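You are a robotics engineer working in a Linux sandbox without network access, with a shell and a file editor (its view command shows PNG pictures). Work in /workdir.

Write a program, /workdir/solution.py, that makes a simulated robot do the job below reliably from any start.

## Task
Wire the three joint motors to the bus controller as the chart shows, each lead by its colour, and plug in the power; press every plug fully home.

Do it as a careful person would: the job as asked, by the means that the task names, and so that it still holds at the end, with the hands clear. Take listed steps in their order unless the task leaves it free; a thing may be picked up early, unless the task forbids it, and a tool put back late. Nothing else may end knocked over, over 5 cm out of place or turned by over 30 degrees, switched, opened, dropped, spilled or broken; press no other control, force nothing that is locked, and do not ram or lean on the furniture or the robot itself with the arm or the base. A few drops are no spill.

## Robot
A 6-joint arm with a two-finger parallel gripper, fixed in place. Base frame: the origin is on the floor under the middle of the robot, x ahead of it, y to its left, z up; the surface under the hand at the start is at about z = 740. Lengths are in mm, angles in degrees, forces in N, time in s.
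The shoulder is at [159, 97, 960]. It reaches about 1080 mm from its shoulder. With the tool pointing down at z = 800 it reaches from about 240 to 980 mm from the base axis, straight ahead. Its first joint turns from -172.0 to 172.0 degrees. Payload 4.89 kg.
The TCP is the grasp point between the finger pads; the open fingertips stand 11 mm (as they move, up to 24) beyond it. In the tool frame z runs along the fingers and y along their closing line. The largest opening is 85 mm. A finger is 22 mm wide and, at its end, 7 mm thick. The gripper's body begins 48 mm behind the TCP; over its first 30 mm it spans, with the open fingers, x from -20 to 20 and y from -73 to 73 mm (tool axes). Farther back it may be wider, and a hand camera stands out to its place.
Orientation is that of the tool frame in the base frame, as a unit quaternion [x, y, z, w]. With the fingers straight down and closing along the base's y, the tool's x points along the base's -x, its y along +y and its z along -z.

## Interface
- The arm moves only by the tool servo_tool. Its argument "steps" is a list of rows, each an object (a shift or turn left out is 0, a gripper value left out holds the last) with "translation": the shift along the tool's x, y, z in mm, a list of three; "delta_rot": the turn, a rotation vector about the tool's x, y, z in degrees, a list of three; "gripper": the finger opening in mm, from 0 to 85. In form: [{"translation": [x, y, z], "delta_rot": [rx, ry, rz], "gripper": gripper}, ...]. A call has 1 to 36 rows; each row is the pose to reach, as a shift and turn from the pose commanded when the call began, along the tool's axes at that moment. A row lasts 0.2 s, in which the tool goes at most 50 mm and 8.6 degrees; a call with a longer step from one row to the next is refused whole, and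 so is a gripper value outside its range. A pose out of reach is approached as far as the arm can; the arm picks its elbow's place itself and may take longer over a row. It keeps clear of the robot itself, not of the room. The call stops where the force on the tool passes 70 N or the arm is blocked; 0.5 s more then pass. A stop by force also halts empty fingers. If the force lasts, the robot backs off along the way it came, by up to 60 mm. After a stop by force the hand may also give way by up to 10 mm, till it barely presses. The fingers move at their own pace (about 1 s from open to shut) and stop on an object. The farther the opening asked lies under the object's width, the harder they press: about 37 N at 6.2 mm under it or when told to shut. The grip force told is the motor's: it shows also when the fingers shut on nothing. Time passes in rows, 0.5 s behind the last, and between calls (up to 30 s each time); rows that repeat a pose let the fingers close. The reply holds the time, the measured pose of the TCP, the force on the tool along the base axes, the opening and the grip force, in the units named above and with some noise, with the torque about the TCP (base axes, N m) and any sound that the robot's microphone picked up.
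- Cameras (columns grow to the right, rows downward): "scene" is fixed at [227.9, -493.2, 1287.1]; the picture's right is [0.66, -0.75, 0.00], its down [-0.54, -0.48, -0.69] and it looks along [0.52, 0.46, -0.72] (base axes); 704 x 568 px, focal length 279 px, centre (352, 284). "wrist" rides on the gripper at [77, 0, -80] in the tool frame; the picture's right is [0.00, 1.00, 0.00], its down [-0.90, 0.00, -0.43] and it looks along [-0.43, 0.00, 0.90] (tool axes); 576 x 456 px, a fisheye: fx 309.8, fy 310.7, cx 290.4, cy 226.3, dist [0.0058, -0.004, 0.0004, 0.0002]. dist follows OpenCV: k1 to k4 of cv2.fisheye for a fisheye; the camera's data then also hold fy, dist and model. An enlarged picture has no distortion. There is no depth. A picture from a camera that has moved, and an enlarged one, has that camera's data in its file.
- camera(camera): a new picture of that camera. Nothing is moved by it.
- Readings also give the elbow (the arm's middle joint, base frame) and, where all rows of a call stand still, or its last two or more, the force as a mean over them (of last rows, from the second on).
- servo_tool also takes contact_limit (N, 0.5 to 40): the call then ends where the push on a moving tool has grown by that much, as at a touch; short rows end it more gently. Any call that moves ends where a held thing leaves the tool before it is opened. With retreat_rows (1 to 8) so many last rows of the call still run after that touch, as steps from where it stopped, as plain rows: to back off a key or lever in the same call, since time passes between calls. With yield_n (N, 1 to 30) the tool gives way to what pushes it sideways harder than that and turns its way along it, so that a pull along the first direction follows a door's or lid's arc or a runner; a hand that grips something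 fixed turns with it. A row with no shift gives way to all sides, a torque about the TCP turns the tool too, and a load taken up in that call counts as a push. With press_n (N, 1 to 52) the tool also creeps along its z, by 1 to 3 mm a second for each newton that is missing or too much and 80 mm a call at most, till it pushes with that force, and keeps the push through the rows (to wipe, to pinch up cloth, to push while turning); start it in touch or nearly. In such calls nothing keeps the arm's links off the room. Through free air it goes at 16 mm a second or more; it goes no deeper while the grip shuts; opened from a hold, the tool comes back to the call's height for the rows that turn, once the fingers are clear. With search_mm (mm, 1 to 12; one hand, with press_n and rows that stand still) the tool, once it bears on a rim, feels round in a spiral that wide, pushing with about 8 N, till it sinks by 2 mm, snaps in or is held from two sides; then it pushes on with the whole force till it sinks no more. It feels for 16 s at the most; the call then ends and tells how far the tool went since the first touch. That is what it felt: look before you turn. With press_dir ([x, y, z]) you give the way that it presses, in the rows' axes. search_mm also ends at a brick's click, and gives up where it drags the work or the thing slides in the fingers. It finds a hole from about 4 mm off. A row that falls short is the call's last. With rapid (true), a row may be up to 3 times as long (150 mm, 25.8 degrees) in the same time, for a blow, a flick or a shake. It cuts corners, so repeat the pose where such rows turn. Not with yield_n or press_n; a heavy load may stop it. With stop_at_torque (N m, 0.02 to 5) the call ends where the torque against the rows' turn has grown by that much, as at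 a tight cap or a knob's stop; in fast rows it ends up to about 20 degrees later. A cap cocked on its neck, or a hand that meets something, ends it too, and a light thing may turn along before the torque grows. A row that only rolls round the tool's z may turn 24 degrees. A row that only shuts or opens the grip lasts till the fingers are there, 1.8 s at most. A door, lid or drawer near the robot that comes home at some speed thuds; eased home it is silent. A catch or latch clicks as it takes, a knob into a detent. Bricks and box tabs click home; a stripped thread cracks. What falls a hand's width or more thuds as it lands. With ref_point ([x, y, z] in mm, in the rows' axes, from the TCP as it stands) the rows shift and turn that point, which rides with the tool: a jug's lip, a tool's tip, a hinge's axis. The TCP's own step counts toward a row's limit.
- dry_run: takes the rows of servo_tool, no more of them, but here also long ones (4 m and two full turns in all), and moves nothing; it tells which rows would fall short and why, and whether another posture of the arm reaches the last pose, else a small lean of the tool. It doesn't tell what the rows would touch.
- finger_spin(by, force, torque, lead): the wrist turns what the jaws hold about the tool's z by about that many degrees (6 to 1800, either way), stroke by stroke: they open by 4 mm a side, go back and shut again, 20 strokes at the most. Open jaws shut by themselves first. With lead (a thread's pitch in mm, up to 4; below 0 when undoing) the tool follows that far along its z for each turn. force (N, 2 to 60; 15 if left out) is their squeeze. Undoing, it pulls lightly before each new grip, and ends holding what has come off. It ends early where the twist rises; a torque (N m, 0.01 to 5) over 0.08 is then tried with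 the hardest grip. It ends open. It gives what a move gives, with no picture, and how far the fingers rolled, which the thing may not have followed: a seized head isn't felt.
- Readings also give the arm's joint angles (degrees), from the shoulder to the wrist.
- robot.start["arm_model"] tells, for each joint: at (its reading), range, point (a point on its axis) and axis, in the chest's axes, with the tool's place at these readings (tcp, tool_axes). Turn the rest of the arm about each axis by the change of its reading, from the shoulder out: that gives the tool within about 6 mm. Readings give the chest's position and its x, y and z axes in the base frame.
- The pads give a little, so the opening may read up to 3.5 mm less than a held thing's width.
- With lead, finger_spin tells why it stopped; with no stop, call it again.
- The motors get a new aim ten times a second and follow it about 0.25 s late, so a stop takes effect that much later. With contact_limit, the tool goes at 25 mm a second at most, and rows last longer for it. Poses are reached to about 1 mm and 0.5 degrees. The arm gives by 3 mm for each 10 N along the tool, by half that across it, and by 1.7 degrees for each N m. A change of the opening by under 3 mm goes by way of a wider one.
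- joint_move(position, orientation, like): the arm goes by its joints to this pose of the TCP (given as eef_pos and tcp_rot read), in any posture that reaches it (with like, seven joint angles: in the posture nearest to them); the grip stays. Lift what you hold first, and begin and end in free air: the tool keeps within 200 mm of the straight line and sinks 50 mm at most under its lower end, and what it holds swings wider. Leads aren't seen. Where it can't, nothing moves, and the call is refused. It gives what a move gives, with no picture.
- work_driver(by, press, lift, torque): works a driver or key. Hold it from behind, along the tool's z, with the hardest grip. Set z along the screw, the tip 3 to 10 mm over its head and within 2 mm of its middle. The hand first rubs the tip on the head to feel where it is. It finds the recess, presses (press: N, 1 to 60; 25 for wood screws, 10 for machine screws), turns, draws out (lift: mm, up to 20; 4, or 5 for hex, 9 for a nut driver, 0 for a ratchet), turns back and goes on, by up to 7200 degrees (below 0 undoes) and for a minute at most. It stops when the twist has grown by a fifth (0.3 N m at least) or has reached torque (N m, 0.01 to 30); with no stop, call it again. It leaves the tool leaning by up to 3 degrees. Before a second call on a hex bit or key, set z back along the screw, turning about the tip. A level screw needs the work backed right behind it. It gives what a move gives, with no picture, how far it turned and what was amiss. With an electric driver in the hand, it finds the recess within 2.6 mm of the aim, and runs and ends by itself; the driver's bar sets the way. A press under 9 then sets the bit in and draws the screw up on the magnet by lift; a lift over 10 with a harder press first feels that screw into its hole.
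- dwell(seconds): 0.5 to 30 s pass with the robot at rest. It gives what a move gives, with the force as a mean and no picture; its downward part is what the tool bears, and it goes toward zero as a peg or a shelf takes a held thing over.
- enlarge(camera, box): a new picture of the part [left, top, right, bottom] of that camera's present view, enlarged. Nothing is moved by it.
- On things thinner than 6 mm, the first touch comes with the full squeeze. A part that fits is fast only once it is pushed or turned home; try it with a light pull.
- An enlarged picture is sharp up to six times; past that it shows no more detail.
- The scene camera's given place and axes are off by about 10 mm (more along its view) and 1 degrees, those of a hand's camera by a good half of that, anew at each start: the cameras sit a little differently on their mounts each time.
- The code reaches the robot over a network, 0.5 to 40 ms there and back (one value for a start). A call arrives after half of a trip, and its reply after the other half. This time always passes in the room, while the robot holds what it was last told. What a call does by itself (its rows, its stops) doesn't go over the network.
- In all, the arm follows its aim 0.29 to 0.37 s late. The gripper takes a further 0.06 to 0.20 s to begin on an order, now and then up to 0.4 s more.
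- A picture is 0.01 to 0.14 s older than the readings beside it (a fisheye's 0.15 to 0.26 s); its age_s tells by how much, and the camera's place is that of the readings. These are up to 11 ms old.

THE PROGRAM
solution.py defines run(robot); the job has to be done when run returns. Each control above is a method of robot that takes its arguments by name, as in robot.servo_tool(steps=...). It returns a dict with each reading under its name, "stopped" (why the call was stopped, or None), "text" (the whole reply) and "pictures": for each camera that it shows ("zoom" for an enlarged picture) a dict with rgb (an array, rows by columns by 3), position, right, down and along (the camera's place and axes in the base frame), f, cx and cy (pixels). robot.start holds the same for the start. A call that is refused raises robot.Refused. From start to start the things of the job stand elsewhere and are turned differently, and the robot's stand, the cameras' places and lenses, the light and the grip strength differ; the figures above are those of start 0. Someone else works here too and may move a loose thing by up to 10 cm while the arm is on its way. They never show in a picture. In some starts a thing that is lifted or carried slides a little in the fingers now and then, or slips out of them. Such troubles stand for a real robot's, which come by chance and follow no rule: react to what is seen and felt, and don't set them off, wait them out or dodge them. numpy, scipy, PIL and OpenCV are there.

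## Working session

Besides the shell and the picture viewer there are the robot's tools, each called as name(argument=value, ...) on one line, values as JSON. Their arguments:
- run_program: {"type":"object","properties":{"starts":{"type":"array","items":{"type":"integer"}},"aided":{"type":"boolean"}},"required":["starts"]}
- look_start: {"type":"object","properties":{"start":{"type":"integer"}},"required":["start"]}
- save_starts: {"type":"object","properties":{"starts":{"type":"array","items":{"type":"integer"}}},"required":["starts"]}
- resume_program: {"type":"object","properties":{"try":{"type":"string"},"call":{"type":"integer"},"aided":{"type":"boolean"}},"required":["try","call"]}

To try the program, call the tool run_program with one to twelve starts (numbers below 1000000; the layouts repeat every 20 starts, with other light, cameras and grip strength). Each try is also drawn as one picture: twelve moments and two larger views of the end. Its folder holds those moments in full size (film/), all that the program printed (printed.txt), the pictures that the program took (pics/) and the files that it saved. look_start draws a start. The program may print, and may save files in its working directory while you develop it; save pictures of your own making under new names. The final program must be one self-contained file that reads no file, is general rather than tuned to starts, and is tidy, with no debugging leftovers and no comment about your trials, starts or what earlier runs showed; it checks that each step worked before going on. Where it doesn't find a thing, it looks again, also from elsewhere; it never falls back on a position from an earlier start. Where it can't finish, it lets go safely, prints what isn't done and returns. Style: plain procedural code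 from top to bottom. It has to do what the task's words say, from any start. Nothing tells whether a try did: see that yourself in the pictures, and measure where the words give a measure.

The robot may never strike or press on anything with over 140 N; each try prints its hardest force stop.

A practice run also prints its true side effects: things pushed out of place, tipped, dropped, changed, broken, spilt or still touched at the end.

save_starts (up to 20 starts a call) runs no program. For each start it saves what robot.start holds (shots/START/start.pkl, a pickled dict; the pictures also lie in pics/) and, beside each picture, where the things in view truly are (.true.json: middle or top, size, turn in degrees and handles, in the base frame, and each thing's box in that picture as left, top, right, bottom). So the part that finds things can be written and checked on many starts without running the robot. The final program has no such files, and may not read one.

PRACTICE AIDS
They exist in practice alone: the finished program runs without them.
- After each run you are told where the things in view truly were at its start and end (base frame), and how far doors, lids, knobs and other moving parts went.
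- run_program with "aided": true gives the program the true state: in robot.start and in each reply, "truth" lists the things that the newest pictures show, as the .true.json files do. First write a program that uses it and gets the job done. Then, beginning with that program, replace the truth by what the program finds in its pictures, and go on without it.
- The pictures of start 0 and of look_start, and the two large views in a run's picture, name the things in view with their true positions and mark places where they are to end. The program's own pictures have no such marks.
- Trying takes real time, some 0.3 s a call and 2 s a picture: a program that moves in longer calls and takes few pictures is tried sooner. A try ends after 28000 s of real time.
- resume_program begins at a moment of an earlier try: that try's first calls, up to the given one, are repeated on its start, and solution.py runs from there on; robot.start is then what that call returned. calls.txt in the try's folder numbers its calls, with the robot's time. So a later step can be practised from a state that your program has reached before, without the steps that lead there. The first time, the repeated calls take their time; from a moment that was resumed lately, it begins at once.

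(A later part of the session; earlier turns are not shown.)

```bash
cd /workdir && cat src/20_survey* src/30_plugs*
```

```text
# ---------------------------------------------------------------- the row of boxes and its sockets

def blue_mask(rgb):
    r, g, b = cv2.split(cv2.GaussianBlur(rgb, (0, 0), 0.8).astype(np.float32))
    mask = (b > 1.45 * r + 4) & (b > 1.2 * g)
    return cv2.morphologyEx(mask.astype(np.uint8), cv2.MORPH_CLOSE, disc(7))


def spot_controller(job, cam):
    """Roughly where the blue box stands, or None."""
    for blob in blobs(blue_mask(cam.rgb), 25):
        pixel = np.argwhere(blob).mean(0)[::-1]
        where = on_level(cam, pixel, job.table + 0.7 * BOX_HEIGHT)
        area = blob.sum() * (np.linalg.norm(where - cam.p) / cam.f[0]) ** 2
        if 500 < area < 14000 and 250 < np.hypot(*where[:2]) < 1050:
            return where
    return None


def find_controller(job):
    where = spot_controller(job, job.wrist)
    home = job.aim_p
    for swing in (0, -35, 35, -70, 70, -105, 105):
        if where is not None:
            return where
        heading = float(np.clip(heading_of(home) + swing, -130, 130))
        move(job, level_frame(heading) @ [480, 0, job.table + 350], hand_frame(heading), gap=85, rest=2)
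        where = spot_controller(job, look(job))
    if where is None:
        raise GiveUp("the controller is not to be seen")
    return where


def measure_row(job, cam, near):
    """The middle of the controller's top and the heading of the row, from a view above it."""
    top = np.array([*near[:2], job.table + BOX_HEIGHT])
    grid = plane_grid(top, np.array([1, 0, 0]), np.array([0, 1, 0]), 220, 220, 0.5)
    parts = blobs(resample(cam, blue_mask(cam.rgb), grid), 4000)
    if not parts:
        return None
    top[:2], (width, depth), angle = cv2.minAreaRect(grid[parts[0]][:, :2].astype(np.float32))
    across = angle + 90 * (width > depth)
    return top, wrap(across + 180 * (abs(wrap(across - heading_of(top))) > 90))


def find_row(job):
    """Set the row's frame: its origin lies on the table under the middle of the controller's front."""
    where = find_controller(job)
    heading = heading_of(where)
    for back, height in ((50, 320), (20, 250)):
        ahead = level_frame(heading)[:, 0]
        place_camera(job, np.array([*where[:2], job.table + height]) - back * ahead, hand_frame(heading, -8), gap=85)
        found = measure_row(job, look(job), where)
        if found is None:
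            raise GiveUp("the controller cannot be measured")
        where, heading = found
    job.heading = heading
    job.ahead, job.left = level_frame(heading).T[:2]
    job.origin = np.array([*where[:2], job.table]) - 34 * job.ahead


def at(job, right, back, height):
    """The point so far to the right of the row's origin, in front of it and above the table."""
    return job.origin - right * job.left - back * job.ahead + height * UP


def rim_scores(cam, middle, left, width, height, is_round, step):
    """How much each point of an upright patch looks like the middle of a socket's bright rim."""
    x, y, _ = plane_grid(np.zeros(3), np.array([1, 0, 0]), np.array([0, 1, 0]), 20, 15, step).transpose(2, 0, 1)
    off = np.hypot(x, y) - 3.55 if is_round else np.maximum(abs(x) - 6.8, abs(y) - 4.9)
    rim = np.exp(-(off / 0.6) ** 2).astype(np.float32)
    grid = plane_grid(middle, -left, -UP, width + 20, height + 15, step)
    red = cv2.GaussianBlur(resample(cam, cam.rgb[..., 0].astype(np.float32), grid), (0, 0), 0.15 / step)
    ridges = np.sqrt(cv2.morphologyEx(red, cv2.MORPH_TOPHAT, disc(2.4 / step)) + 4)
    scores = cv2.matchTemplate(ridges, rim, cv2.TM_CCOEFF_NORMED)
    return scores, grid[rim.shape[0] // 2:, rim.shape[1] // 2:][:scores.shape[0], :scores.shape[1]]


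def match_rim(cam, guess, left, is_round, reach):
    """The pixel at the middle of the rim near the guess, or None."""
    sight = unit(guess - cam.p)
    scores, grid = max((rim_scores(cam, guess + depth * sight, left, 2 * reach, 2 * reach, is_round, 0.2)
                        for depth in ((-8, 0, 8) if reach > 5 else (0,))), key=lambda tried: tried[0].max())
    y, x = np.unravel_index(scores.argmax(), scores.shape)
    if scores[y, x] < 0.72 or not (0 < y < scores.shape[0] - 1 and 0 < x < scores.shape[1] - 1):
        return None
    dx, dy = (0.5 * (a - c) / (a - 2 * b + c) for a, b, c in (scores[y, x - 1:x + 2], scores[y - 1:y + 2, x]))
    return project(cam, grid[y, x] - 0.2 * (dx * left + dy * UP))


def first_sockets(job, views):
    """Rough places of the sockets from left to right: the round one, then the square ones."""
    def rims_on_plane(back):
        found = []
        for cam in views:
            middle = at(job, (job.origin - cam.p) @ job.left, back, SOCKET_HEIGHT)
            scores, grid = rim_scores(cam, middle, job.left, 190, 34, False, 0.25)
            peaks = (scores == cv2.dilate(scores, np.ones((61, 61), np.uint8))) & (scores > 0.66)
            found += zip(scores[peaks], grid[peaks])
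        return found

    best = max((rims_on_plane(back) for back in range(-16, 17, 4)), key=lambda found: sum(s - 0.6 for s, _ in found))
    hits = sorted((p for _, p in best), key=lambda p: -p @ job.left)
    breaks = np.flatnonzero(np.diff([-p @ job.left for p in hits]) > 14) + 1
    if len(breaks) != SOCKET_COUNT - 2:
        return None
    squares = [group.mean(0) for group in np.split(np.array(hits), breaks)]
    return np.array([squares[0] + 42 * job.left, *squares])


def adjust(job, views, points):
    """Fit the sockets' places and the error of the camera's mount to all views at once."""
    error = np.zeros(6)
    for reach in (14, 5, 2):
        seen = []
        for i, view in enumerate(views):
            cam = corrected(view, error)
            for k, point in enumerate(points):
                if np.linalg.norm(point - cam.p) < 260 and unit(point - cam.p) @ job.ahead > 0.4:
                    pixel = match_rim(cam, point, job.left, k == 0, reach)
                    if pixel is not None:
                        seen.append((i, k, pixel))

        def misfit(x):
            cams, spots = [corrected(view, x[:6]) for view in views], x[6:].reshape(-1, 3)
            misses = [(project(cams[i], spots[k]) - pixel) * 0.4 for i, k, pixel in seen]
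            skew = np.cross(spots[0::2] - spots[1::2], unit(spots[0] - spots[-1]))
            return np.concatenate([*misses, skew.ravel(), x[:3] / 60, x[3:6] / 6, (spots - points).ravel() / 100])

        fit = least_squares(misfit, np.r_[error, points.ravel()], loss="soft_l1", f_scale=0.15)
        error, points = fit.x[:6], fit.x[6:].reshape(-1, 3)
    sightings = np.bincount([k for _, k, _ in seen], minlength=len(points))
    if len(seen) < 26 or sightings.min() < 2 or np.median(abs(fit.fun[:2 * len(seen)])) > 0.15:
        return None
    return error, points


def survey_sockets(job):
    """Find the sockets and calibrate the hand camera on them."""
    # Each view: where it aims along the row, its swing, the hand's pitch, the camera's range and height.
    square_on = [(right, 0, 35, 125, 95) for right in (0, 115, 215, 315)]
    slanted = [(315, 35, 30, 120, 105), (260, -35, 5, 100, 150), (165, 0, -10, 80, 165),
               (60, 35, 5, 100, 150), (0, -35, 30, 120, 105)]
    for shift in (0, 20, -20):
        views = []
        for right, swing, pitch, distance, height in square_on + slanted:
            back = level_frame(job.heading + swing)[:, 0] * distance
            place_camera(job, at(job, right + shift, 0, height) - back, hand_frame(job.heading + swing, pitch))
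            views.append(look(job))
        keep("survey", views)
        points = first_sockets(job, views[:len(square_on)])
        found = None if points is None else adjust(job, views, points)
        if found is not None:
            break
    else:
        raise GiveUp("the sockets cannot be made out")
    job.mount_error, points = found
    job.table = points[:, 2].mean() - SOCKET_HEIGHT
    job.heading = heading_of(points[0] - points[-1]) - 90
    job.ahead, job.left = level_frame(job.heading).T[:2]
    job.origin = np.array([*points[:2, :2].mean(0), job.table])
    job.sockets = points
    cam = corrected(views[len(square_on) + 2], job.mount_error)
    bare = plane_grid(at(job, 165, 70, 0), -job.left, -job.ahead, 240, 100, 2)
    job.wood = np.median(resample(cam, cam.rgb, bare).reshape(-1, 3), axis=0)


# ---------------------------------------------------------------- seeing plugs

def ramp(x, low, high):
    return np.clip((x - low) / (high - low), 0, 1)


def paints(job, cam):
    """How surely each pixel shows each lead's colour or bare metal, judged against the table top."""
    if not hasattr(cam, "paint"):
        rgb = cv2.GaussianBlur(cam.rgb.astype(np.float32), (0, 0), 0.6 if cam.dist is not None else 1.0)
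        r, g, b = cv2.split(np.log((rgb + 6) / (job.wood + 6)).astype(np.float32))
        red, blue, light = r - g, b - g, (r + g + b) / 3
        plain = ramp(blue, -0.15, -0.03) * ramp(-blue, -0.7, -0.55)
        cam.paint = {
            "orange": ramp(red, 0.16, 0.3) * ramp(-blue, 0.02, 0.16) * ramp(r, -0.75, -0.45),
            "yellow": ramp(-blue - 1.3 * abs(red), 0.1, 0.28) * ramp(g, -0.75, -0.45),
            "green": ramp(-red - 0.3 * abs(blue), 0.12, 0.35) * ramp(-blue, -0.1, 0.05),
            "black": ramp(blue - red - 0.25 * light, 0.2, 0.42) * ramp(-light, 0.35, 0.6) * plain,
            "metal": ramp(blue - red, 0.1, 0.26) * ramp(light, -0.95, -0.65) * plain}
    return cam.paint


def ring(x, radius):
    angles = np.arange(16) * np.pi / 8
    return np.column_stack([np.full(16, x), radius * np.cos(angles), radius * np.sin(angles)])


def block(low, high):
    return np.array([[x, y, z] for x in (low[0], high[0]) for y in (low[1], high[1]) for z in (low[2], high[2])], float)


def plug_parts(colour):
    """Corner points of the plug's convex parts, about the middle of its body."""
    half = np.array([BODY_LENGTH, BODY_WIDTH, BODY_HEIGHT]) / 2
    outward = np.array([unit(v) for v in np.ndindex(2, 2, 2) if any(v)])
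    body = (block(-np.ones(3), np.ones(3))[:, None] * (half - BODY_ROUND + BODY_ROUND * outward)).reshape(-1, 3)
    boot = np.vstack([ring(-half[0], BOOT[0]), ring(-half[0] - BOOT[2], BOOT[1])])
    tip = half[0] + NOSE_LENGTH[colour == "black"]
    if colour == "black":
        nose = np.vstack([ring(half[0], BARREL[0]), ring(tip - BARREL[1], BARREL[0]), ring(tip, BARREL[2])])
    else:
        w, h, c = NOSE
        nose = np.vstack([block([half[0], -w, -h], [tip - c, w, h]), block([tip, c - w, c - h], [tip, w - c, h - c])])
    return body, boot, nose


def inside(hull, pixels, margin):
    return np.array([cv2.pointPolygonTest(hull, (float(u), float(v)), True) > -margin for u, v in pixels], bool)


def outline(cam, plug):
    """Points on the plug's outline (in its own frame), their normals in the picture, and which are metal."""
    parts = plug_parts(plug.colour)
    pixels = [project(cam, plug.p + part @ plug.R.T).astype(np.float32) for part in parts]
    orders = [cv2.convexHull(uv, returnPoints=False)[:, 0] for uv in pixels]
    per_mm = cam.f[0] / np.linalg.norm(plug.p - cam.p)
    points, normals, metal = [], [], []
    for k, hidden_by in enumerate((1, 0, 0)):
        corner, uv = parts[k][orders[k]], pixels[k][orders[k]]
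        corner, uv = np.vstack([corner, corner[:1]]), np.vstack([uv, uv[:1]])
        sides = np.diff(uv, axis=0)
        run = np.r_[0, np.cumsum(np.linalg.norm(sides, axis=1))]
        spots = np.arange(0.5 * per_mm, run[-1], 0.9 * per_mm)
        side = np.searchsorted(run, spots, side="right") - 1
        local = np.column_stack([np.interp(spots, run, corner[:, axis]) for axis in range(3)])
        normal = sides[side][:, ::-1] * [1, -1] / np.diff(run)[side, None]
        keep = ~inside(pixels[hidden_by][orders[hidden_by]], project(cam, plug.p + local @ plug.R.T), 0.8 * per_mm)
        if k == 1:
            keep &= local[:, 0] > local[:, 0].min() + 1.5
        points.append(local[keep]), normals.append(normal[keep]), metal.append(np.full(keep.sum(), k == 2))
    return np.vstack(points), np.vstack(normals), np.concatenate(metal), per_mm


def find_edges(job, cam, plug, reach):
    """For each outline point, the nearest edge of the right paint along its normal."""
    points, normals, metal, per_mm = outline(cam, plug)
    if plug.held:
        clear = between_fingers(job, cam, plug.p + points @ plug.R.T, abs(points[:, 1]) > BODY_WIDTH / 2 - 1.2)
        points, normals, metal = points[clear], normals[clear], metal[clear]
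    start = project(cam, plug.p + points @ plug.R.T)
    step, lag = 0.1, 6
    offsets = np.arange(-round(reach / step) - lag, round(reach / step) + lag + 1) * step
    uv = (start[:, None] + normals[:, None] * offsets[None, :, None] * per_mm).astype(np.float32)

    def along(image):
        return cv2.remap(image, uv[..., 0], uv[..., 1], cv2.INTER_LINEAR, borderMode=cv2.BORDER_REPLICATE)

    paint = paints(job, cam)
    own = np.where(metal[:, None], along(paint["metal"]), along(paint[plug.colour]))
    drop = np.maximum(own[:, :-2 * lag] - own[:, 2 * lag:], 0)
    colours = along(np.sqrt(cam.rgb.astype(np.float32)))
    sharp = np.linalg.norm(colours[:, lag + 2:2 - lag] - colours[:, lag - 2:-2 - lag], axis=2)
    score = sharp * drop * (1 - 0.3 * (offsets[lag:-lag] / reach) ** 2)
    best = score.argmax(1)
    near = abs(np.arange(score.shape[1]) - best[:, None]) <= 3
    weight = near * (sharp * ramp(drop, 0, 0.3)) ** 3 + 1e-9
    offset = (weight * offsets[lag:-lag]).sum(1) / weight.sum(1)
    rows = np.arange(len(best))
    sure = ramp(drop[rows, best], 0.2, 0.6) * ramp(sharp[rows, best], 0.4, 1.2)
    return SimpleNamespace(points=points, normals=normals, metal=metal, per_mm=per_mm, offset=offset, sure=sure,
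                           pixels=start + normals * offset[:, None] * per_mm)


def between_fingers(job, cam, points, on_flank):
    """Which points the camera sees past the shut fingers and out of the pads' shadow."""
    eye, spots = (cam.p - job.p) @ job.R, (points - job.p) @ job.R
    share = np.clip((FINGER_WIDTH / 2 - spots[:, 0]) / (eye[0] - spots[:, 0]), 0, 1)
    crossing = spots + share[:, None] * (eye - spots)
    return (spots[:, 0] > FINGER_WIDTH / 2 + 1) | (abs(crossing[:, 1] - job.grip_offset) < job.gap / 2 - 0.2) & ~on_flank


def shifted(plug, change):
    return SimpleNamespace(**{**vars(plug), "p": plug.p + plug.R @ change[:3], "R": plug.R @ turn(change[3:])})


def fit_plug(job, views, guess, spread, reaches=(4, 2.5, 1.2, 0.7, 0.7)):
    """Fit the plug's outline to the views; spread says how far each coordinate may stray from the guess."""
    change = np.zeros(6)
    for reach in reaches:
        edges = [find_edges(job, cam, shifted(guess, change), reach) for cam in views]

        def misfit(x):
            plug = shifted(guess, x)
            misses = [((project(cam, plug.p + e.points @ plug.R.T) - e.pixels) * e.normals).sum(1) / e.per_mm * e.sure
                      for cam, e in zip(views, edges)]
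            misses = np.concatenate(misses) / (0.2 * reach)
            return np.r_[0.2 * reach * np.sign(misses) * np.sqrt(np.log1p(misses ** 2)), x / spread]

        change = least_squares(misfit, change, max_nfev=15).x
    plug = shifted(guess, change)
    edges = [find_edges(job, cam, plug, 0.7) for cam in views]
    plug.support = float(np.concatenate([(e.sure * (abs(e.offset) < 0.4))[~e.metal] for e in edges]).mean())
    plug.edges = edges
    return plug
```

```bash
cd /workdir && cat src/35_chart* src/40_loose* src/45_grips*
```

```text
# ---------------------------------------------------------------- the chart

def box_mean(image, dx, dy, width, height):
    """At each pixel, the mean over a box whose middle lies dx, dy from it."""
    return np.roll(cv2.blur(image, (width, height)), (-dy, -dx), (0, 1))


def wire_ends(ink, dark):
    """The two pixels where a wire of this ink most surely leaves a black square downward."""
    beside = np.maximum(box_mean(ink, -13, 16, 3, 11), box_mean(ink, 13, 16, 3, 11))
    score = box_mean(ink, 0, 12, 3, 21) * box_mean(dark * (1 - ink), 0, -5, 11, 5) * (1 - beside)
    ends = []
    for _ in range(2):
        _, best, _, (u, v) = cv2.minMaxLoc(score)
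        if best > 0.25:
            ends.append((u, v))
        score[:, max(u - 25, 0):u + 25] = 0
    return ends


def wiring_in(job, cam):
    """Which two sockets each lead joins. The diagram's squares are the supply, then the sockets in their order."""
    sight = unit(at(job, 165, -300, 150) - cam.p)
    grid = plane_grid(cam.p + 400 * sight, -job.left, np.cross(job.left, sight), 900, 480, 0.6)
    rgb = resample(cam, cam.rgb, grid).astype(np.float32) + 4
    paper = cv2.dilate(cv2.blur(rgb, (5, 5)), np.ones((41, 41), np.uint8))
    r, g, b = cv2.split(np.log(rgb / paper))
    dark = ramp(-(r + g + b) / 3, 0.5, 0.95)
    inks = {"orange": ramp(r - g, 0.2, 0.36) * ramp(r, -0.9, -0.6),
            "yellow": ramp(g - b - 1.5 * abs(r - g), 0.05, 0.25) * ramp(g, -0.9, -0.6),
            "green": ramp(g - r, 0.12, 0.3)}
    ends = {colour: wire_ends(ink, dark) for colour, ink in inks.items()}
    points = np.array([end for pair in ends.values() for end in pair], float)
    if len(points) < 6:
        return None
    x = np.arange(dark.shape[1])
    line = np.polyfit(*points.T, 1)
    on_line = map_coordinates(cv2.blur(dark + sum(inks.values()), (3, 3)), [np.polyval(line, x) - 5, x], order=1) > 0.5
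    squares = np.sort([x[run[0]].mean() for run in blobs(on_line[None], 9) if run.sum() < 45])
    before = int(np.sum(squares < points[:, 0].min() - 12))
    if before < 2 or abs(np.polyval(line, points[:, 0]) - points[:, 1]).max() > 5:
        return None
    squares = squares[before - 2:]
    wiring = {colour: sorted(int(abs(squares - u).argmin()) - 1 for u, _ in pair) for colour, pair in ends.items()}
    used = {socket for pair in wiring.values() for socket in pair}
    in_squares = all(abs(squares - u).min() < 8 for u in points[:, 0])
    return wiring if in_squares and len(used) == 6 and max(used) < SOCKET_COUNT else None


def read_chart(job):
    """The wiring, as soon as two views of the chart agree on it."""
    readings = []
    for right, back, height in ((130, 70, 260), (200, 70, 260), (260, 110, 280), (70, 110, 280), (165, 150, 320),
                                (165, 30, 230)):
        place_camera(job, at(job, right, back, height), hand_frame(job.heading, 56))
        wiring = wiring_in(job, look(job))
        dbg("chart", wiring)
        if wiring is not None and wiring in readings:
            return wiring
        readings.append(wiring)
    raise GiveUp("the chart cannot be read")

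# ---------------------------------------------------------------- finding loose plugs

def plug_at(colour, p, R, held=False):
    return SimpleNamespace(colour=colour, p=np.asarray(p, float), R=R, held=held)


def home_pose(job, colour, socket):
    return plug_at(colour, job.sockets[socket] - BODY_LENGTH / 2 * job.ahead, level_frame(job.heading))


def in_row(job, points):
    """Points as (to the right, in front, above the table) of the row's origin."""
    return (np.asarray(points) - job.origin) @ np.column_stack([-job.left, -job.ahead, UP])


def free_sockets(job, colour):
    return [socket for socket in job.wiring[colour] if socket not in job.seated]


def seated_solids(job):
    plugs = [home_pose(job, colour, socket) for socket, colour in job.seated.items()]
    return [plug.p + block([-20, -9.5, -8], [15, 9.5, 8.5]) @ plug.R.T for plug in plugs]


def open_view(job, cam, name, solids=()):
    """1 where the picture can show a lead's paint: not on the open fingers or the solids, nor, if dull, on the boxes."""
    solids = [*solids, *(cam.hand_p + block([-14, side * 40, -30], [14, side * 75, 14]) @ cam.hand_R.T for side in (1, -1))]
    if name in ("black", "metal"):
        solids += [np.array([at(job, *corner) for corner in block([right, -110, 0], [right + 20, 1, BOX_HEIGHT + 2])])
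                   for right in range(-160, 380, 20)]
    mask = np.ones(cam.rgb.shape[:2], np.float32)
    for solid in solids:
        if ((solid - cam.p) @ cam.R[:, 2]).min() > 5:
            cv2.fillConvexPoly(mask, cv2.convexHull(project(cam, solid).clip(-9000, 9000).round().astype(np.int32)), 0)
    return mask


def plug_scores(own, metal):
    """For each point of a plan view, how well a plug fits there, and its best direction."""
    own = own * (cv2.dilate(cv2.erode(own, disc(32 / PLAN_STEP)), disc(50 / PLAN_STEP)) < 0.5)
    x, y = np.meshgrid(*[np.arange(-32, 33, PLAN_STEP, np.float32)] * 2)
    best, direction = np.full(own.shape, -9.0, np.float32), np.zeros(own.shape)
    for angle in range(0, 360, 15):
        c, s = np.cos(np.radians(angle)), np.sin(np.radians(angle))
        ahead, aside = x * c + y * s, abs(y * c - x * s)

        def zone(first, last, inner, outer):
            area = (ahead >= first) & (ahead <= last) & (aside >= inner) & (aside <= outer)
            return (area / area.sum()).astype(np.float32)

        painted = (0.8 * zone(-13, 13, 0, 6.5) + 0.2 * zone(-30, -16, 0, 2) - 0.35 * zone(-13, 13, 11, 14)
                   - 0.3 * zone(18, 26, 0, 5) - 0.2 * zone(-28, -18, 6, 9))
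        score = cv2.filter2D(own, -1, painted) + cv2.filter2D(metal, -1, 0.15 * zone(17, 24, 0, 4))
        direction[score > best] = angle
        best = np.maximum(best, score)
    return best, direction


def lies_over(top, under):
    """Whether the top mask cuts the other in two, as a cable does that crosses over another."""
    parts = blobs(under, 30)[:4]
    bridge, met = cv2.dilate(top.astype(np.uint8), disc(5)), 0
    for part in parts:
        grown = part.astype(np.uint8)
        for _ in range(6):
            grown = cv2.dilate(grown, disc(5)) & bridge
        met = met + grown
    return np.max(met) > 1


def look_over(job, needed):
    """Find the loose plugs of each colour, from left to right; map what lies on the table and which lead over which."""
    grid = plane_grid(at(job, 200, 120, 8), -job.left, -job.ahead, 760, 268, PLAN_STEP)
    job.plan = SimpleNamespace(grid=grid, paint={colour: np.zeros(grid.shape[:2]) for colour in job.wiring},
                               over={colour: set() for colour in job.wiring})
    sightings = {colour: [] for colour in job.wiring}
    cams = []
    stations = [(290, 170, 290, -6), (70, 170, 290, -6), (-30, 200, 230, 0), (180, 230, 200, 10), (430, 170, 260, -6)]
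    for count, (right, back, height, pitch) in enumerate(stations):
        place_camera(job, at(job, right, back, height), hand_frame(job.heading, pitch), gap=85)
        cam = look(job)
        plan = {name: resample(cam, layer * open_view(job, cam, name, seated_solids(job)), grid)
                for name, layer in paints(job, cam).items()}
        cams.append(cam)
        fine = plane_grid(at(job, right, 150, 8), -job.left, -job.ahead, 340, 230, 1.0)
        masks = {colour: resample(cam, paints(job, cam)[colour], fine) > 0.35 for colour in job.wiring}
        for colour in LEAD_COLOURS:
            job.plan.over[colour] |= {top for top in masks if top != colour and lies_over(masks[top], masks[colour])}
        loose = {}
        for colour in job.wiring:
            job.plan.paint[colour] = np.maximum(job.plan.paint[colour], plan[colour])
            if free_sockets(job, colour):
                scores, direction = plug_scores(plan[colour], plan["metal"])
                peaks = (scores == cv2.dilate(scores, disc(25 / PLAN_STEP))) & (scores > 0.4)
                for p, angle, score in zip(grid[peaks], direction[peaks], scores[peaks]):
                    plug = plug_at(colour, p - 1.5 * UP, level_frame(job.heading - 90 - angle))
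                    plug.score, plug.sight = score - np.linalg.norm((p - cam.p)[:2]) / 1500, unit(p - cam.p)
                    sightings[colour].append(plug)
            plugs = sorted(sightings[colour], key=lambda plug: -plug.score)
            plugs = [a for k, a in enumerate(plugs) if all(np.linalg.norm(a.p - b.p) > 16 for b in plugs[:k])]
            loose[colour] = sorted(plugs[:len(free_sockets(job, colour))], key=lambda plug: -plug.p @ job.left)
        if count and all(sum(plug.score > 0.6 for plug in loose[c]) == len(free_sockets(job, c)) for c in needed):
            break
    dbg("over", {c: [(*in_row(job, q.p)[:2].round().astype(int).tolist(), round(wrap(heading_of(q.R[:, 0]) - job.heading)), round(float(q.score), 2)) for q in v] for c, v in loose.items() if v})
    keep("over", cams, loose)
    dbg("under", {c: v for c, v in job.plan.over.items() if v})
    return loose


def close_views(job, point, radius):
    views = []
    for back, left, height in ((85, 85, 172), (0, 0, 195), (85, -85, 172)):
        place_camera(job, point - back * job.ahead + left * job.left + height * UP, hand_frame(job.heading), gap=85)
        views.append(look_closely(job, point, radius))
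    return views


def best_fit(job, views, starts):
    """The best of the fits from several starting poses; None if the plug is not there."""
    best = None
    for start in starts:
        plug = fit_plug(job, views, start, np.array([15, 15, 10, 50, 30, 60]), (6, 4, 2.5, 1.2, 0.7))
        if best is None or plug.support > best.support:
            best = plug
        if best.support > (0.6 if plug.colour == "black" else 0.85):
            break
    return best if best.support > 0.35 else None


def inspect(job, guess):
    """A loose plug's pose (it may lie raised, tilted or on its side) and the clutter round it."""
    views = close_views(job, guess.p - 15 * guess.R[:, 0], 78)
    starts = [plug_at(guess.colour, guess.p + guess.sight * rise / guess.sight[2],
                      guess.R @ turn([0, pitch, 0]) @ turn([roll, 0, 0]))
              for rise, pitch in ((0, 0), (8, 20), (8, -20), (16, 50), (28, 0), (28, 40)) for roll in (0, 90, 45, -45)]
    plug = best_fit(job, views, starts)
    keep("inspect", views, guess, plug)
    return plug, clutter(job, views, guess.p - 15 * guess.R[:, 0])


def clutter(job, views, around):
    """For each paint, the points of a plan grid where the views agree on it, raised to its height there."""
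    plan = plane_grid(np.array([*around[:2], job.table]), -job.left, -job.ahead, 150, 150, PLAN_STEP)
    heights = np.arange(-9, 64, 1.5)
    space = (plan + heights[:, None, None, None] * UP).reshape(-1, plan.shape[1], 3)
    maps = [project(cam, space).astype(np.float32) for cam in views]
    found = {}
    for name in (*job.wiring, "metal"):
        seen, possible = [], 1.0
        for cam, uv in zip(views, maps):
            blur, known = 0.7 * cam.f[0] / np.linalg.norm(around - cam.p), open_view(job, cam, name)
            paint = cv2.GaussianBlur(paints(job, cam)[name], (0, 0), blur) * known
            hidden = np.maximum(1 - known, 0.5 * np.minimum(sum(paints(job, cam)[c] for c in job.wiring), 1))
            seen.append(cv2.remap(paint, uv, None, cv2.INTER_LINEAR))
            possible = np.minimum(possible, cv2.remap(np.maximum(paint, hidden), uv, None, cv2.INTER_LINEAR, borderValue=1))
        filled = np.minimum(possible, np.median(seen, axis=0)).reshape(len(heights), *plan.shape[:2])
        height = np.tensordot(heights, filled ** 4, 1) / ((filled ** 4).sum(0) + 1e-9)
        there = (filled.max(0) > 0.4) & (height > -3)
        found[name] = plan[there] + np.maximum(height[there], 2)[:, None] * UP
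    return found

# ---------------------------------------------------------------- choosing a grip

def is_flat(plug):
    return abs(plug.R[2, 2]) >= abs(plug.R[2, 1])


def hindrance(points, tips, heading, gap, inner):
    """How many of the points lie where the fingers and their links come down and shut to the inner width."""
    x, y, z = ((points - tips) @ level_frame(heading)).T
    out = abs(y) - gap / 2
    in_finger = (abs(x) < FINGER_WIDTH / 2 + 1) & (abs(y) > inner / 2) & (out < 15)
    underside = np.where(in_finger, np.interp(out, [8, 15], [0, 8]), np.interp(out, [14, 28, 32, 55], [37, 43, 50, 85]))
    return float((ramp(z + 2 - underside, 0, 3) * (abs(x) < np.where(out < 5, 21, 16))).sum())


def grip_cost(job, points, grip):
    """Cables in the way count little, the boxes and the seated plugs much."""
    hard = [at(job, right, back, BOX_HEIGHT) for right in range(-160, 380, 4) for back in (2, -10)]
    for socket in job.seated:
        hard += [job.sockets[socket] + side * job.left - back * job.ahead + 6 * UP
                 for side in (-8, 0, 8) for back in range(0, 36, 4)]
    shape = grip.tips, grip.heading, grip.gap, grip.inner
    return hindrance(points, *shape) + 30 * hindrance(np.array(hard), *shape)


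def without_plug(found, plug):
    """The clutter that is not the plug itself."""
    rest = []
    for name, points in found.items():
        x, y, _ = ((points - plug.p) @ level_frame(heading_of(plug.R[:, 0]))).T
        own = (x > -28) & (x < 31) & (abs(y) < (11 if name == plug.colour else 9.5))
        rest.append(points[~own] if name in (plug.colour, "metal") else points)
    return np.vstack(rest)


def pinned(found, plug):
    """Whether another lead lies over the plug or over its cable close behind it."""
    own = found[plug.colour]
    own = own[np.linalg.norm(own - plug.p, axis=1) < 65]
    others = np.vstack([points for name, points in found.items() if name not in (plug.colour, "metal")])
    apart = others[:, None] - own[None]
    over = (np.linalg.norm(apart[..., :2], axis=2) < 3) & (apart[..., 2] > 2.5)
    return over.any(1).sum() >= 3


def body_grip(job, plug, found):
    """The best grip across the plug's body."""
    points, heading = without_plug(found, plug), heading_of(plug.R[:, 0])
    frame, grips = level_frame(heading), []
    for along in (-2, 1, -5, -8, -11):
        for gap, aside in ((23, 0), (20, 0), (23, 1.5), (23, -1.5)):
            for rise in (0, 3):
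                tips = plug.p + along * plug.R[:, 0] + aside * frame[:, 1]
                tips[2] = max(tips[2] - 4, job.table + 2.5) + rise
                grip = SimpleNamespace(tips=tips, heading=heading, gap=gap, inner=12)
                awkward = 0.15 * abs(along + 2) + 0.3 * (23 - gap) + 0.5 * abs(aside) + 0.5 * rise
                grip.cost = grip_cost(job, points, grip) + awkward + 100 * (abs(plug.R[2, 0]) > 0.6)
                grips.append(grip)
    return min(grips, key=lambda grip: grip.cost)


def cable_grip(job, plug, found):
    """The best grip on the cable a little way behind the plug, or None."""
    own, points = found[plug.colour], np.vstack(list(found.values()))
    reached = np.linalg.norm(own - plug.p, axis=1) < 20
    linked = np.linalg.norm(own[:, None] - own[None], axis=2) < 12
    for _ in range(12):
        reached = linked[reached].any(0)
    grips = []
    for point in own[reached][::2]:
        near = own[np.linalg.norm(own - point, axis=1) < 10]
        distance = np.linalg.norm(point - plug.p)
        if not 27 < distance < 95 or len(near) < 10:
            continue
        _, spread, axes = np.linalg.svd((near - near.mean(0))[:, :2], full_matrices=False)
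        if spread[1] > 0.5 * spread[0]:
            continue
        tips = near.mean(0) - 5 * UP
        tips[2] = max(tips[2], job.table + 0.7)
        way = axes[0] * np.sign(axes[0] @ (plug.p - point)[:2])
        grip = SimpleNamespace(tips=tips, heading=heading_of(way), gap=14, inner=8, trail=distance)
        grip.cost = grip_cost(job, points, grip) + abs(distance - 45) / 15
        grips.append(grip)
    return min(grips, key=lambda grip: grip.cost, default=None)


# ---------------------------------------------------------------- choosing a place

def cable_line(job, socket, other):
    """Roughly where a lead will hang, seen from above, once one end is in the socket; other is its other plug."""
    start, end = (job.sockets[socket] - 39 * job.ahead)[:2], (other.p - 25 * other.R[:, 0])[:2]
    out, away, span = -job.ahead[:2], -job.ahead[:2], np.linalg.norm(end - start)
    if other.p[2] < job.table + 30:
        end = start + unit(end - start) * min(span, 185)
        away = unit(out + unit(start - end) * min(span / 185, 1) ** 2)
    t = np.linspace(0, 1, 60)[:, None]
    for reach in range(20, 260, 5):
        line = ((1 - t) ** 3 * start + 3 * t * (1 - t) ** 2 * (start + reach * out)
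                + 3 * t ** 2 * (1 - t) * (end + reach * away) + t ** 3 * end)
        if np.linalg.norm(np.diff(line, axis=0), axis=1).sum() > CABLE_LENGTH:
            break
    return np.vstack([np.linspace(job.sockets[socket, :2], start, 8), line])


def shortfall(job, line, points):
    """By how much the points are too near a hanging lead for the fingers; near the row the hand needs more room."""
    need = np.interp((job.origin[:2] - line) @ job.ahead[:2], [30, 70], [36, 21])
    return (need - np.linalg.norm(np.asarray(points)[..., None, :2] - line, axis=-1)).max(-1)


def on_plan(job, image, points):
    """What a plan picture holds at these points."""
    right, back, _ = np.moveaxis(in_row(job, points) - in_row(job, job.plan.grid[0, 0]), -1, 0)
    return map_coordinates(image.astype(np.float32), [back / PLAN_STEP, right / PLAN_STEP], order=0)


def would_twist(job, plug, goals):
    """Whether the way to each goal leads over a lead that lies on this plug's own, which would wind them together."""
    above = sum((job.plan.paint[top] > 0.4 for top in job.plan.over[plug.colour]), np.zeros(job.plan.grid.shape[:2]))
    above = cv2.dilate(above, disc(3))
    return np.max([on_plan(job, above, plug.p + (goals - plug.p) * t) for t in np.linspace(0.1, 1, 25)], axis=0) > 0


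def free_spot(job, plug, line=None, trail=0.0):
    """The nearest roomy place for a plug that points at the row, clear of the line, and what it costs."""
    grid = job.plan.grid
    right, back, _ = np.moveaxis(in_row(job, grid), -1, 0)
    distance = np.linalg.norm(grid - plug.p, axis=2)
    taken = sum((paint > 0.4) & ((name != plug.colour) | (distance > 60)) for name, paint in job.plan.paint.items())
    room = cv2.distanceTransform((taken == 0).astype(np.uint8), cv2.DIST_L2, 5) * PLAN_STEP
    cost = distance + np.maximum(back - in_row(job, plug.p)[1], 0) + 150 * would_twist(job, plug, grid)
    cost += 3 * np.maximum(35 * job.tows[plug.colour] - distance, 0)
    for behind, wanted in ((-16, 14), (0, 26), (22, 12), (max(trail, 45), 5)):
        cost += 10 * np.maximum(wanted - np.roll(room, -round(behind / PLAN_STEP), 0), 0)
    if line is not None:
        for behind in (-10, 16):
            cost += 8 * np.maximum(shortfall(job, line[::2], grid - behind * job.ahead) + 9, 0)
    if plug.other is not None:
        cost += 10 * np.maximum(35 - plug.side * (right - in_row(job, plug.other.p)[0]), 0)
        span = np.linalg.norm(grid - max(trail, 25) * job.ahead - plug.other.p + 25 * plug.other.R[:, 0], axis=2)
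        cost += 20 * np.maximum(span + max(trail, 25) - CABLE_LENGTH + 20, 0)
    cost += 1e4 * ((back < 55) | (back + max(trail, 40) > 235) | (right < -75) | (right > (60 if plug.colour == "black" else 470)))
    spot = grid[np.unravel_index(cost.argmin(), cost.shape)]
    return np.array([*spot[:2], job.table + BODY_HEIGHT / 2]), cost.min()
```

```bash
cd /workdir && cat src/50_work* src/60_main* src/90_dev*; cat ed.py show.py dev.py t_hold2.py; ls runs
```

```text
# ---------------------------------------------------------------- picking up and putting down

def take(job, grip):
    """Come down to a grip and shut the fingers. Returns False if something was in the way."""
    R = hand_frame(grip.heading)
    p = grip.tips + FINGER_REACH * UP - job.grip_offset * R[:, 1]
    clear = np.array([*p[:2], job.table + CARRY_HEIGHT + FINGER_REACH])
    if not (move(job, clear, R, gap=grip.gap, rest=2) and move(job, p + 24 * UP, pace=20, contact_limit=5)
            and creep(job, p + 14 * UP, R, 2)):
        return False
    move(job, p, R, pace=5, contact_limit=4)
    dbg("down", (job.p - p) @ level_frame(grip.heading))
    if job.p[2] > p[2] + 3:
        return False
    if job.p[2] < p[2] - 0.8 or job.reply["stopped"]:
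        move(job, job.aim_p + 0.8 * UP)
    set_fingers(job, 0)
    return True


def take_plug(job, plug, grip):
    """Grip the plug's body. Returns its pose in the hand's frame, or None."""
    width = BODY_WIDTH if is_flat(plug) else BODY_HEIGHT
    if not take(job, grip) or not width - 1.5 < job.gap < width + 1.3:
        return None
    p = (plug.p - job.p) @ job.R
    p[1] = job.grip_offset
    axis = plug.R[:, 0] @ job.R
    R = turn([0, np.degrees(np.arctan2(-axis[2], axis[0])), 0]) @ turn([0 if is_flat(plug) else 90, 0, 0])
    return plug_at(plug.colour, p, R, held=True)


def holding(job):
    return 10 < job.gap < 18


def let_go(job):
    """Open a little, so as to spare the neighbours, and rise clear."""
    if job.reply["finger_force"] > 3:
        set_fingers(job, max(job.gap + 7.5, 14))
    move(job, np.array([*job.aim_p[:2], max(job.aim_p[2], job.table + CARRY_HEIGHT + FINGER_REACH)]), pace=15)


def hand_pose_for(hold, p, R):
    """Where the hand must be to put the held plug at this pose."""
    hand = R @ hold.R.T
    return p - hand @ hold.p, hand


def carry(job, p, R, height=CARRY_HEIGHT):
    """Lift the fingertips to the height, cross over and come down to the pose. False if the lead snags or slips."""
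    level = max(job.table + height - 4 + FINGER_REACH, p[2])
    for goal, frame in (([*job.aim_p[:2], level], job.aim_R), ([*p[:2], level], R), (p, R)):
        if not move(job, goal, frame, pace=12, contact_limit=6):
            return False
    return True


def put_down(job, hold, spot):
    """Lay the held plug at the spot, pointing at the row; one that lay on its side is tipped over."""
    dbg("put at", in_row(job, spot))
    pitch = np.degrees(np.arcsin(hold.R[2, 0]))
    R = hand_frame(job.heading, float(np.clip(pitch, -20, 20)))
    p = spot - R @ hold.p
    p[2] = max(p[2] + 0.5 + 27 * abs((R @ hold.R)[2, 0]), job.table + 3 + FINGER_REACH)
    if not is_flat(hold):
        job.roll_way = -getattr(job, "roll_way", 1)
        roll = turn(ROLL * job.roll_way * job.ahead)
        p, R = spot + ROLL_RISE * UP + roll @ (p - spot), roll @ R
    carry(job, p, R, CARRY_HEIGHT if job.seated else 35)
    let_go(job)


ROLL, ROLL_RISE = 50, 10


def tow(job, plug, grip, line):
    """Draw a plug that cannot be gripped out into the open by its cable."""
    if take(job, grip) and 1.5 < job.gap < 9.5:
        spot, _ = free_spot(job, plug, line, grip.trail)
        dbg("tow to", in_row(job, spot))
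        p = spot - grip.trail * job.ahead + (FINGER_REACH - 2) * UP
        R = hand_frame(job.heading)
        if carry(job, p + 35 * (job.ahead + UP), R, 60):
            move(job, p, R, pace=8, contact_limit=5)
    let_go(job)


# ---------------------------------------------------------------- plugging in

def see_hold(job, hold):
    """How the plug sits in the fingers now and how far its tip has moved in them; None if it is not made out."""
    guess = plug_at(hold.colour, job.p + job.R @ hold.p, job.R @ hold.R, held=True)
    cam = look_closely(job, guess.p, 32)
    plug = fit_plug(job, [cam], guess, np.array([1.2, 2, 0.8, 0.3, 2.0, 0.5]), (2, 1.2, 0.7, 0.7))
    dbg("hold", (plug.p - guess.p) @ guess.R, turn_of(guess.R.T @ plug.R), plug.support)
    keep("hold", cam, guess, plug, job.p, job.R, job.gap)
    if plug.support < 0.5:
        return None
    seen = plug_at(hold.colour, (plug.p - job.p) @ job.R, job.R.T @ plug.R, held=True)
    job.grip_offset += 0.5 * (seen.p[1] - job.grip_offset)
    return seen


def press_home(job, p):
    """Push on till the plug bottoms, then ease off. True if it snapped in or the hand got to p."""
    snapped = "snap" in job.reply["text"]
    for _ in range(14):
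        if not move(job, job.aim_p + 1.5 * job.ahead, pace=2, rest=2) or not holding(job):
            return False
        snapped |= "snap" in job.reply["text"]
        if -job.force @ job.ahead > (15 if snapped else 19) or (job.p - p) @ job.ahead > 4:
            break
    arrived = snapped or (job.p - p) @ job.ahead > -0.5
    dbg("pressed", snapped, (job.p - p) @ level_frame(job.heading))
    move(job, job.aim_p + job.ahead * ((job.p - job.aim_p) @ job.ahead), pace=3)
    return arrived


def insert(job, hold, socket):
    """Carry the held plug to its socket and press it home. Returns whether that worked."""
    home = home_pose(job, hold.colour, socket)
    nose = NOSE_LENGTH[hold.colour == "black"]
    standoff = home.p - (nose + 14) * job.ahead
    if not carry(job, *hand_pose_for(hold, standoff, home.R)):
        return False
    for aside, up in ((0, 0), (0, 1.8), (0, -1.8), (1.5, 0), (-1.5, 0)):
        hold = see_hold(job, hold) if holding(job) else None
        if hold is None:
            return False
        p, R = hand_pose_for(hold, home.p + aside * job.left + up * UP, home.R)
        if not creep(job, p - (nose + 3) * job.ahead, R, 4):
            return False
        move(job, p - 2 * job.ahead, R, pace=1.8, contact_limit=9)
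        dbg("pushed", (job.p - p) @ home.R, job.force @ home.R)
        if holding(job) and (p - job.p) @ job.ahead < nose - 4.5 and press_home(job, p):
            return True
        move(job, p - (nose + 14) * job.ahead, R, pace=5)
    return False


def check_socket(job, colour, socket):
    """Look at the plug in a socket. Returns its pose, or None, and the clutter round it."""
    home = home_pose(job, colour, socket)
    views = close_views(job, home.p - 10 * job.ahead, 55)
    starts = [plug_at(colour, home.p + home.R @ [-out, 0, -droop / 3], home.R @ turn([0, -droop, 0]))
              for out, droop in ((0, 0), (6, 0), (6, 15))]
    plug = best_fit(job, views, starts)
    keep("socket", views, home, plug)
    if plug is not None:
        dbg("socket", socket, (plug.p - home.p) @ home.R, turn_of(home.R.T @ plug.R), plug.support)
    if plug is None or np.linalg.norm((plug.p + 22 * plug.R[:, 0] - job.sockets[socket]) @ home.R[:, 1:]) > 5:
        return None, None
    return plug, clutter(job, views, home.p)


def is_home(job, plug, socket):
    home = home_pose(job, plug.colour, socket)
    return (home.p - plug.p) @ job.ahead < 0.6 and np.linalg.norm(np.cross(plug.R[:, 0], job.ahead)) < 0.045


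def make_sure(job, colour, socket):
    """See that the plug is fully home, pressing it again if need be. Returns whether it is."""
    job.seated.pop(socket, None)
    for attempt in range(4):
        plug, found = check_socket(job, colour, socket)
        if plug is None:
            return False
        if is_home(job, plug, socket) or attempt == 3:
            break
        hold = take_plug(job, plug, body_grip(job, plug, found))
        if hold is not None:
            home = home_pose(job, colour, socket)
            p, R = hand_pose_for(hold, home.p, home.R)
            move(job, p + job.ahead * ((job.p - p) @ job.ahead), R, pace=2)
            press_home(job, p)
        let_go(job)
    job.seated[socket] = colour
    return True

# ---------------------------------------------------------------- the order of work

def pair_up(job, loose):
    """Give each loose plug its socket, its lead's other plug, and its side: -1 for the left end, 1 for the right."""
    for colour, plugs in loose.items():
        sockets = free_sockets(job, colour)
        if len(plugs) < len(sockets):
            sockets = sorted(sockets, key=lambda k: sum(np.linalg.norm(job.sockets[k] - plug.p) for plug in plugs))
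        ends = plugs + [home_pose(job, colour, k) for k in job.wiring[colour] if k in job.seated]
        for plug, socket in zip(plugs, sockets):
            plug.socket, plug.side = socket, 1 if socket == job.wiring[colour][-1] else -1
            plug.other = next((end for end in ends if end is not plug), None)


def next_steps(job, colours, loose):
    """What can be done now, cheapest first: a plug into its socket, or aside from where a lead is about to hang."""
    pair_up(job, loose)
    steps, everyone = [], [plug for plugs in loose.values() for plug in plugs]
    for plug in (plug for colour in colours for plug in loose[colour]):
        goal = job.sockets[plug.socket] - 41 * job.ahead
        cost = np.linalg.norm(goal - plug.p) / 100 + 3 * len(free_sockets(job, plug.colour))
        cost += 5 * bool(job.plan.over[plug.colour]) + 45 * would_twist(job, plug, goal[None])[0]
        covered = []
        if plug.other is not None:
            cost += 100 * (plug.side * (plug.other.p - goal) @ job.left < 45)
            line = cable_line(job, plug.socket, plug.other)
            covered = [q for q in everyone if q.colour != plug.colour
                       and shortfall(job, line, [q.p + 10 * q.R[:, 0], q.p - 16 * q.R[:, 0]]).max() > 0]
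        steps.append(SimpleNamespace(cost=cost + 50 * len(covered), plug=plug, line=None))
        for q in covered:
            effort = free_spot(job, q, line)[1] / 8 + 8 * job.moved_aside[q.colour]
            steps.append(SimpleNamespace(cost=cost + 12 * len(covered) + effort, plug=q, line=line))
    steps.sort(key=lambda step: step.cost)
    dbg("steps", [(s.plug.colour[0] + "LR"[s.plug.side > 0] + ("" if s.line is None else " aside"), round(float(s.cost))) for s in steps])
    return steps


def grips_for(job, guess):
    """Look closely at a loose plug. Returns its pose and the ways to take it, by the body or by the cable."""
    seen, found = inspect(job, guess)
    plug = guess if seen is None else SimpleNamespace(**{**vars(guess), "p": seen.p, "R": seen.R})
    grips = []
    if seen is not None:
        grips.append(body_grip(job, plug, found))
        grips[0].cost += 8 * pinned(found, plug) + 14 * job.misses[plug.colour]
        dbg("seen", plug.colour, in_row(job, plug.p), "head", wrap(heading_of(plug.R[:, 0]) - job.heading), "up", plug.R[2], seen.support, "cost", grips[0].cost, grips[0].gap, (grips[0].tips - plug.p) @ level_frame(grips[0].heading))
    grip = cable_grip(job, plug, found)
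    if grip is not None:
        grip.cost += 12 + 6 * job.tows[plug.colour]
        grips.append(grip)
    return plug, grips


def do_step(job, plug, grip, line):
    """Put a loose plug in its socket; or lay it down afresh if it is in the way of the line or lies badly."""
    colour = plug.colour
    job.moved_aside[colour] += line is not None
    if grip.inner < 10:
        dbg("tow", in_row(job, grip.tips), grip.cost)
        tow(job, plug, grip, line)
        job.tows[colour] += 1
        job.misses[colour] = 0
        return
    hold = take_plug(job, plug, grip)
    if hold is None:
        dbg("missed", job.gap)
        let_go(job)
        job.misses[colour] += 1
    elif line is not None or not is_flat(hold) or abs(hold.R[2, 0]) > 0.35:
        put_down(job, hold, free_spot(job, plug, line)[0])
    elif insert(job, hold, plug.socket):
        let_go(job)
        job.seated[plug.socket] = colour
        job.misses[colour] = job.tows[colour] = 0
    elif holding(job):
        put_down(job, hold, free_spot(job, plug)[0])
    else:
        let_go(job)
        make_sure(job, colour, plug.socket)


def advance(job, colours):
    """Look over the table and take the best step toward wiring these leads."""
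    loose = look_over(job, colours)
    best, looked_at = None, {}
    for step in next_steps(job, colours, loose):
        if best is not None and best[0] < step.cost + 5:
            break
        if id(step.plug) not in looked_at:
            looked_at[id(step.plug)] = grips_for(job, step.plug)
        plug, grips = looked_at[id(step.plug)]
        for grip in grips:
            if best is None or step.cost + grip.cost < best[0]:
                best = step.cost + grip.cost, plug, grip, step.line
    if best is not None:
        dbg("do", best[1].colour, best[1].socket if best[3] is None else "aside")
        do_step(job, *best[1:])
        return
    for colour in colours:
        for socket in free_sockets(job, colour):
            make_sure(job, colour, socket)


def wire(job, colours):
    """Plug in these leads, then look at every plug that is in; go on till all of them are home."""
    for _ in range(30):
        pending = [colour for colour in colours if free_sockets(job, colour)]
        if pending:
            advance(job, [colour for colour in pending if colour != "black"] or pending)
        elif all([make_sure(job, colour, socket) for socket, colour in sorted(job.seated.items())]):
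            return
    raise GiveUp("too many tries")


def run(robot):
    job = begin(robot)
    job.moved_aside, job.misses, job.tows = Counter(), Counter(), Counter()
    try:
        find_row(job)
        survey_sockets(job)
        dbg("mount", job.mount_error, "table", job.table, job.wood)
        job.wiring = {**read_chart(job), "black": [0]}
        wire(job, LEAD_COLOURS)
        wire(job, [*LEAD_COLOURS, "black"])
        print("Done: all seven plugs are home.")
    except GiveUp as trouble:
        print("Not done:", trouble)


# ======== development wrapper (not part of the final program)
_real_run = run
_trace = []
_log = []


class _Spy:
    def __init__(self, robot):
        self._r, self.start, self.Refused, self.n = robot, robot.start, robot.Refused, 0

    def __getattr__(self, name):
        f = getattr(self._r, name)

        def call(**kw):
            import inspect as I
            self.n += 1
            r = f(**kw)
            st = I.stack()
            who = ">".join(s.function for s in st[1:5][::-1])
            if "eef_pos" in r and name != "camera":
                job = _jobs[0]
                extra = [l for l in r["text"].split("\n") if l.startswith(("heard", "stopped")) or "short" in l or "reach" in l]
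                opts = {k: v for k, v in kw.items() if k != "steps"}
                want = job.aim_p + job.aim_R @ np.array(kw["steps"][-1]["translation"]) if "steps" in kw else job.aim_p
                fr = (lambda v: in_row(job, v)) if hasattr(job, "sockets") else (lambda v: np.array(v))
                F = np.array(r.get("mean force", r["wrist_force"]))
                if hasattr(job, "sockets"):
                    F = F @ np.column_stack([-job.left, -job.ahead, UP])
                _trace.append(f"{self.n} {r['clock']:.1f} {who} n={len(kw.get('steps', []))} {opts} aim{fr(want).round(1)} at{fr(r['eef_pos']).round(1)} F{F.round(1)} gap {r['finger_gap']} {np.round(r['joint angles']).astype(int).tolist()} {extra}")
            else:
                _trace.append(f"{self.n} {who} {name}")
            if "truth" in r:
                _truths.append((self.n, r["truth"]))
            return r
        return call


_jobs = []
_truths = []
_begin = begin


def begin(robot):
    _jobs.append(_begin(robot))
    return _jobs[0]


def dbg(*a):
    _trace.append("# " + " ".join(str(np.round(x, 2)) if isinstance(x, (np.ndarray, float, np.floating)) else str(x) for x in a))


def keep(*a):
    _log.append((len(_trace), *a))


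def run(robot):
    import pickle, traceback
    try:
        _real_run(_Spy(robot))
    except Exception:
        print("CRASH", traceback.format_exc()[-1500:])
    open("trace.txt", "w").write("\n".join(_trace))
    d = dict(vars(_jobs[0])); d.pop("robot"); d.pop("fit", None)

    def slim(o, seen):
        if id(o) in seen: return
        seen.add(id(o))
        if isinstance(o, SimpleNamespace):
            for k in ("paint", "plan", "grid", "edges"): vars(o).pop(k, None)
            for v in vars(o).values(): slim(v, seen)
        elif isinstance(o, (list, tuple)):
            for v in o: slim(v, seen)
        elif isinstance(o, dict):
            for v in o.values(): slim(v, seen)
    slim([d, _log], set())
    pickle.dump({"job": d, "log": _log, "truth": _truths}, open("out.pkl", "wb"))
def sub(path, *pairs):
    s=open(path).read()
    for a,b in pairs:
        assert a in s, (path,a)
        s=s.replace(a,b)
    open(path,'w').write(s)
def cut(path, a, b, new):
    s=open(path).read(); i=s.index(a); j=s.index(b,i+1) if b else len(s)
    open(path,'w').write(s[:i]+new+s[j:])
import sys, solution as S, dev, numpy as np, cv2, glob
from solution import *
d=sys.argv[1]; a,b=int(sys.argv[2]),int(sys.argv[3])
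job,o=dev.loadjob('runs/'+d)
T=open('runs/'+d+'/trace.txt').read().split('\n')
L=[l for l in o['log'] if l[1]=='over'][a:b]
ims=[]
for k,l in enumerate(L):
    grid=plane_grid(at(job,160,115,8),-job.left,-job.ahead,580,300,1.0)
    cams=l[2] if isinstance(l[2],list) else [l[2]]
    if len(cams)>1:
        A,B=[resample(c,c.rgb,grid) for c in cams[:2]]
        if in_row(job,cams[0].p)[0]<in_row(job,cams[1].p)[0]: A,B=B,A
        im=B.copy(); im[:,310:]=A[:,310:]
    else: im=resample(cams[0],cams[0].rgb,grid)
    im=np.clip(im[:,:,::-1]*1.35,0,255).astype(np.uint8).copy()
    n=[t for t in T[:l[0]] if t[0]!='#'][-1].split()[0]
    cv2.putText(im,f'{a+k} c{n}',(500,290),0,0.5,(255,255,255),1); ims.append(im)
while len(ims)%3: ims.append(ims[0]*0)
cv2.imwrite('tmp/a.png',np.vstack([np.hstack(ims[i:i+3]) for i in range(0,len(ims),3)]))
import json,glob,pickle,cv2,numpy as np
def loadpic(path):
    d=json.load(open(path.replace('.png','.json'))); d['rgb']=cv2.imread(path)[:,:,::-1]; return d
from types import SimpleNamespace
def loadjob(d):
    o=pickle.load(open(d+'/out.pkl','rb')); return SimpleNamespace(**o['job']),o
def draw_fit(S,cam,plug,e=None,size=None):
    im=cam.rgb[:,:,::-1].copy()
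    pts,_,_,_=S.outline(cam,plug)
    for u,v in S.project(cam,plug.p+pts@plug.R.T): cv2.circle(im,(int(u*16),int(v*16)),20,(255,0,255),-1,cv2.LINE_AA,4)
    if e is not None:
        for (u,v),w in zip(e.pixels,e.sure):
            if w>0.3: cv2.circle(im,(int(u*16),int(v*16)),16,(255,255,0),-1,cv2.LINE_AA,4)
    im=im[::-1,::-1]
    return cv2.resize(im,(size,size),interpolation=cv2.INTER_AREA) if size else im
def woodof(S,job,cam):
    return np.median(S.resample(cam,cam.rgb,S.plane_grid(S.at(job,200,160,0),-job.left,-job.ahead,400,200,2)).reshape(-1,3),0)
import solution as S, dev, numpy as np, cv2, glob,time
from solution import *
np.set_printoptions(suppress=True,precision=2)
for d in ('012_start0','012_start11'):
    job,o=dev.loadjob('runs/'+d)
    for l in [l for l in o['log'] if l[1]=='hold'][1:]:
        _,_,cam,guess,plug,job.p,job.R,job.gap=l
        plug=fit_plug(job,[cam],guess,np.array([1.2, 2, 0.8, 0.3, 2.0, 0.5]),(2,1.2,.7,.7))
        print(guess.colour,(plug.p-guess.p)@guess.R,turn_of(guess.R.T@plug.R),'tip',(plug.p+27*plug.R[:,0]-guess.p-27*guess.R[:,0])@guess.R,round(plug.support,2))
job,o=dev.loadjob('runs/012_start9')
for l in [l for l in o['log'] if l[1]=='over'][:9:2]:
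    cam=l[2]; fine = plane_grid(at(job, 70, 150, 8), -job.left, -job.ahead, 340, 230, 1.0)
    masks = {colour: resample(cam, paints(job, cam)[colour], fine) > 0.35 for colour in job.wiring}
    print({c:[t for t in masks if t!=c and lies_over(masks[t],masks[c])] for c in LEAD_COLOURS})
l=[l for l in o['log'] if l[1]=='inspect'][10]
t=time.time(); p=best_fit(job,l[2],[l[3]]); print(time.time()-t,p and p.support); t=time.time(); f=clutter(job,l[2],l[3].p); print(time.time()-t); print(body_grip(job,l[4],f).cost, cable_grip(job,l[4],f).cost)
002_start1
003_start0
004_start0
005_start0
006_start0
007_start1
007_start10
007_start3
007_start9
008_start1
008_start11
008_start16
008_start18
008_start3
008_start5
009_start0
010_start18
010_start2
010_start6
011_start18
012_start0
012_start1
012_start11
012_start9
```

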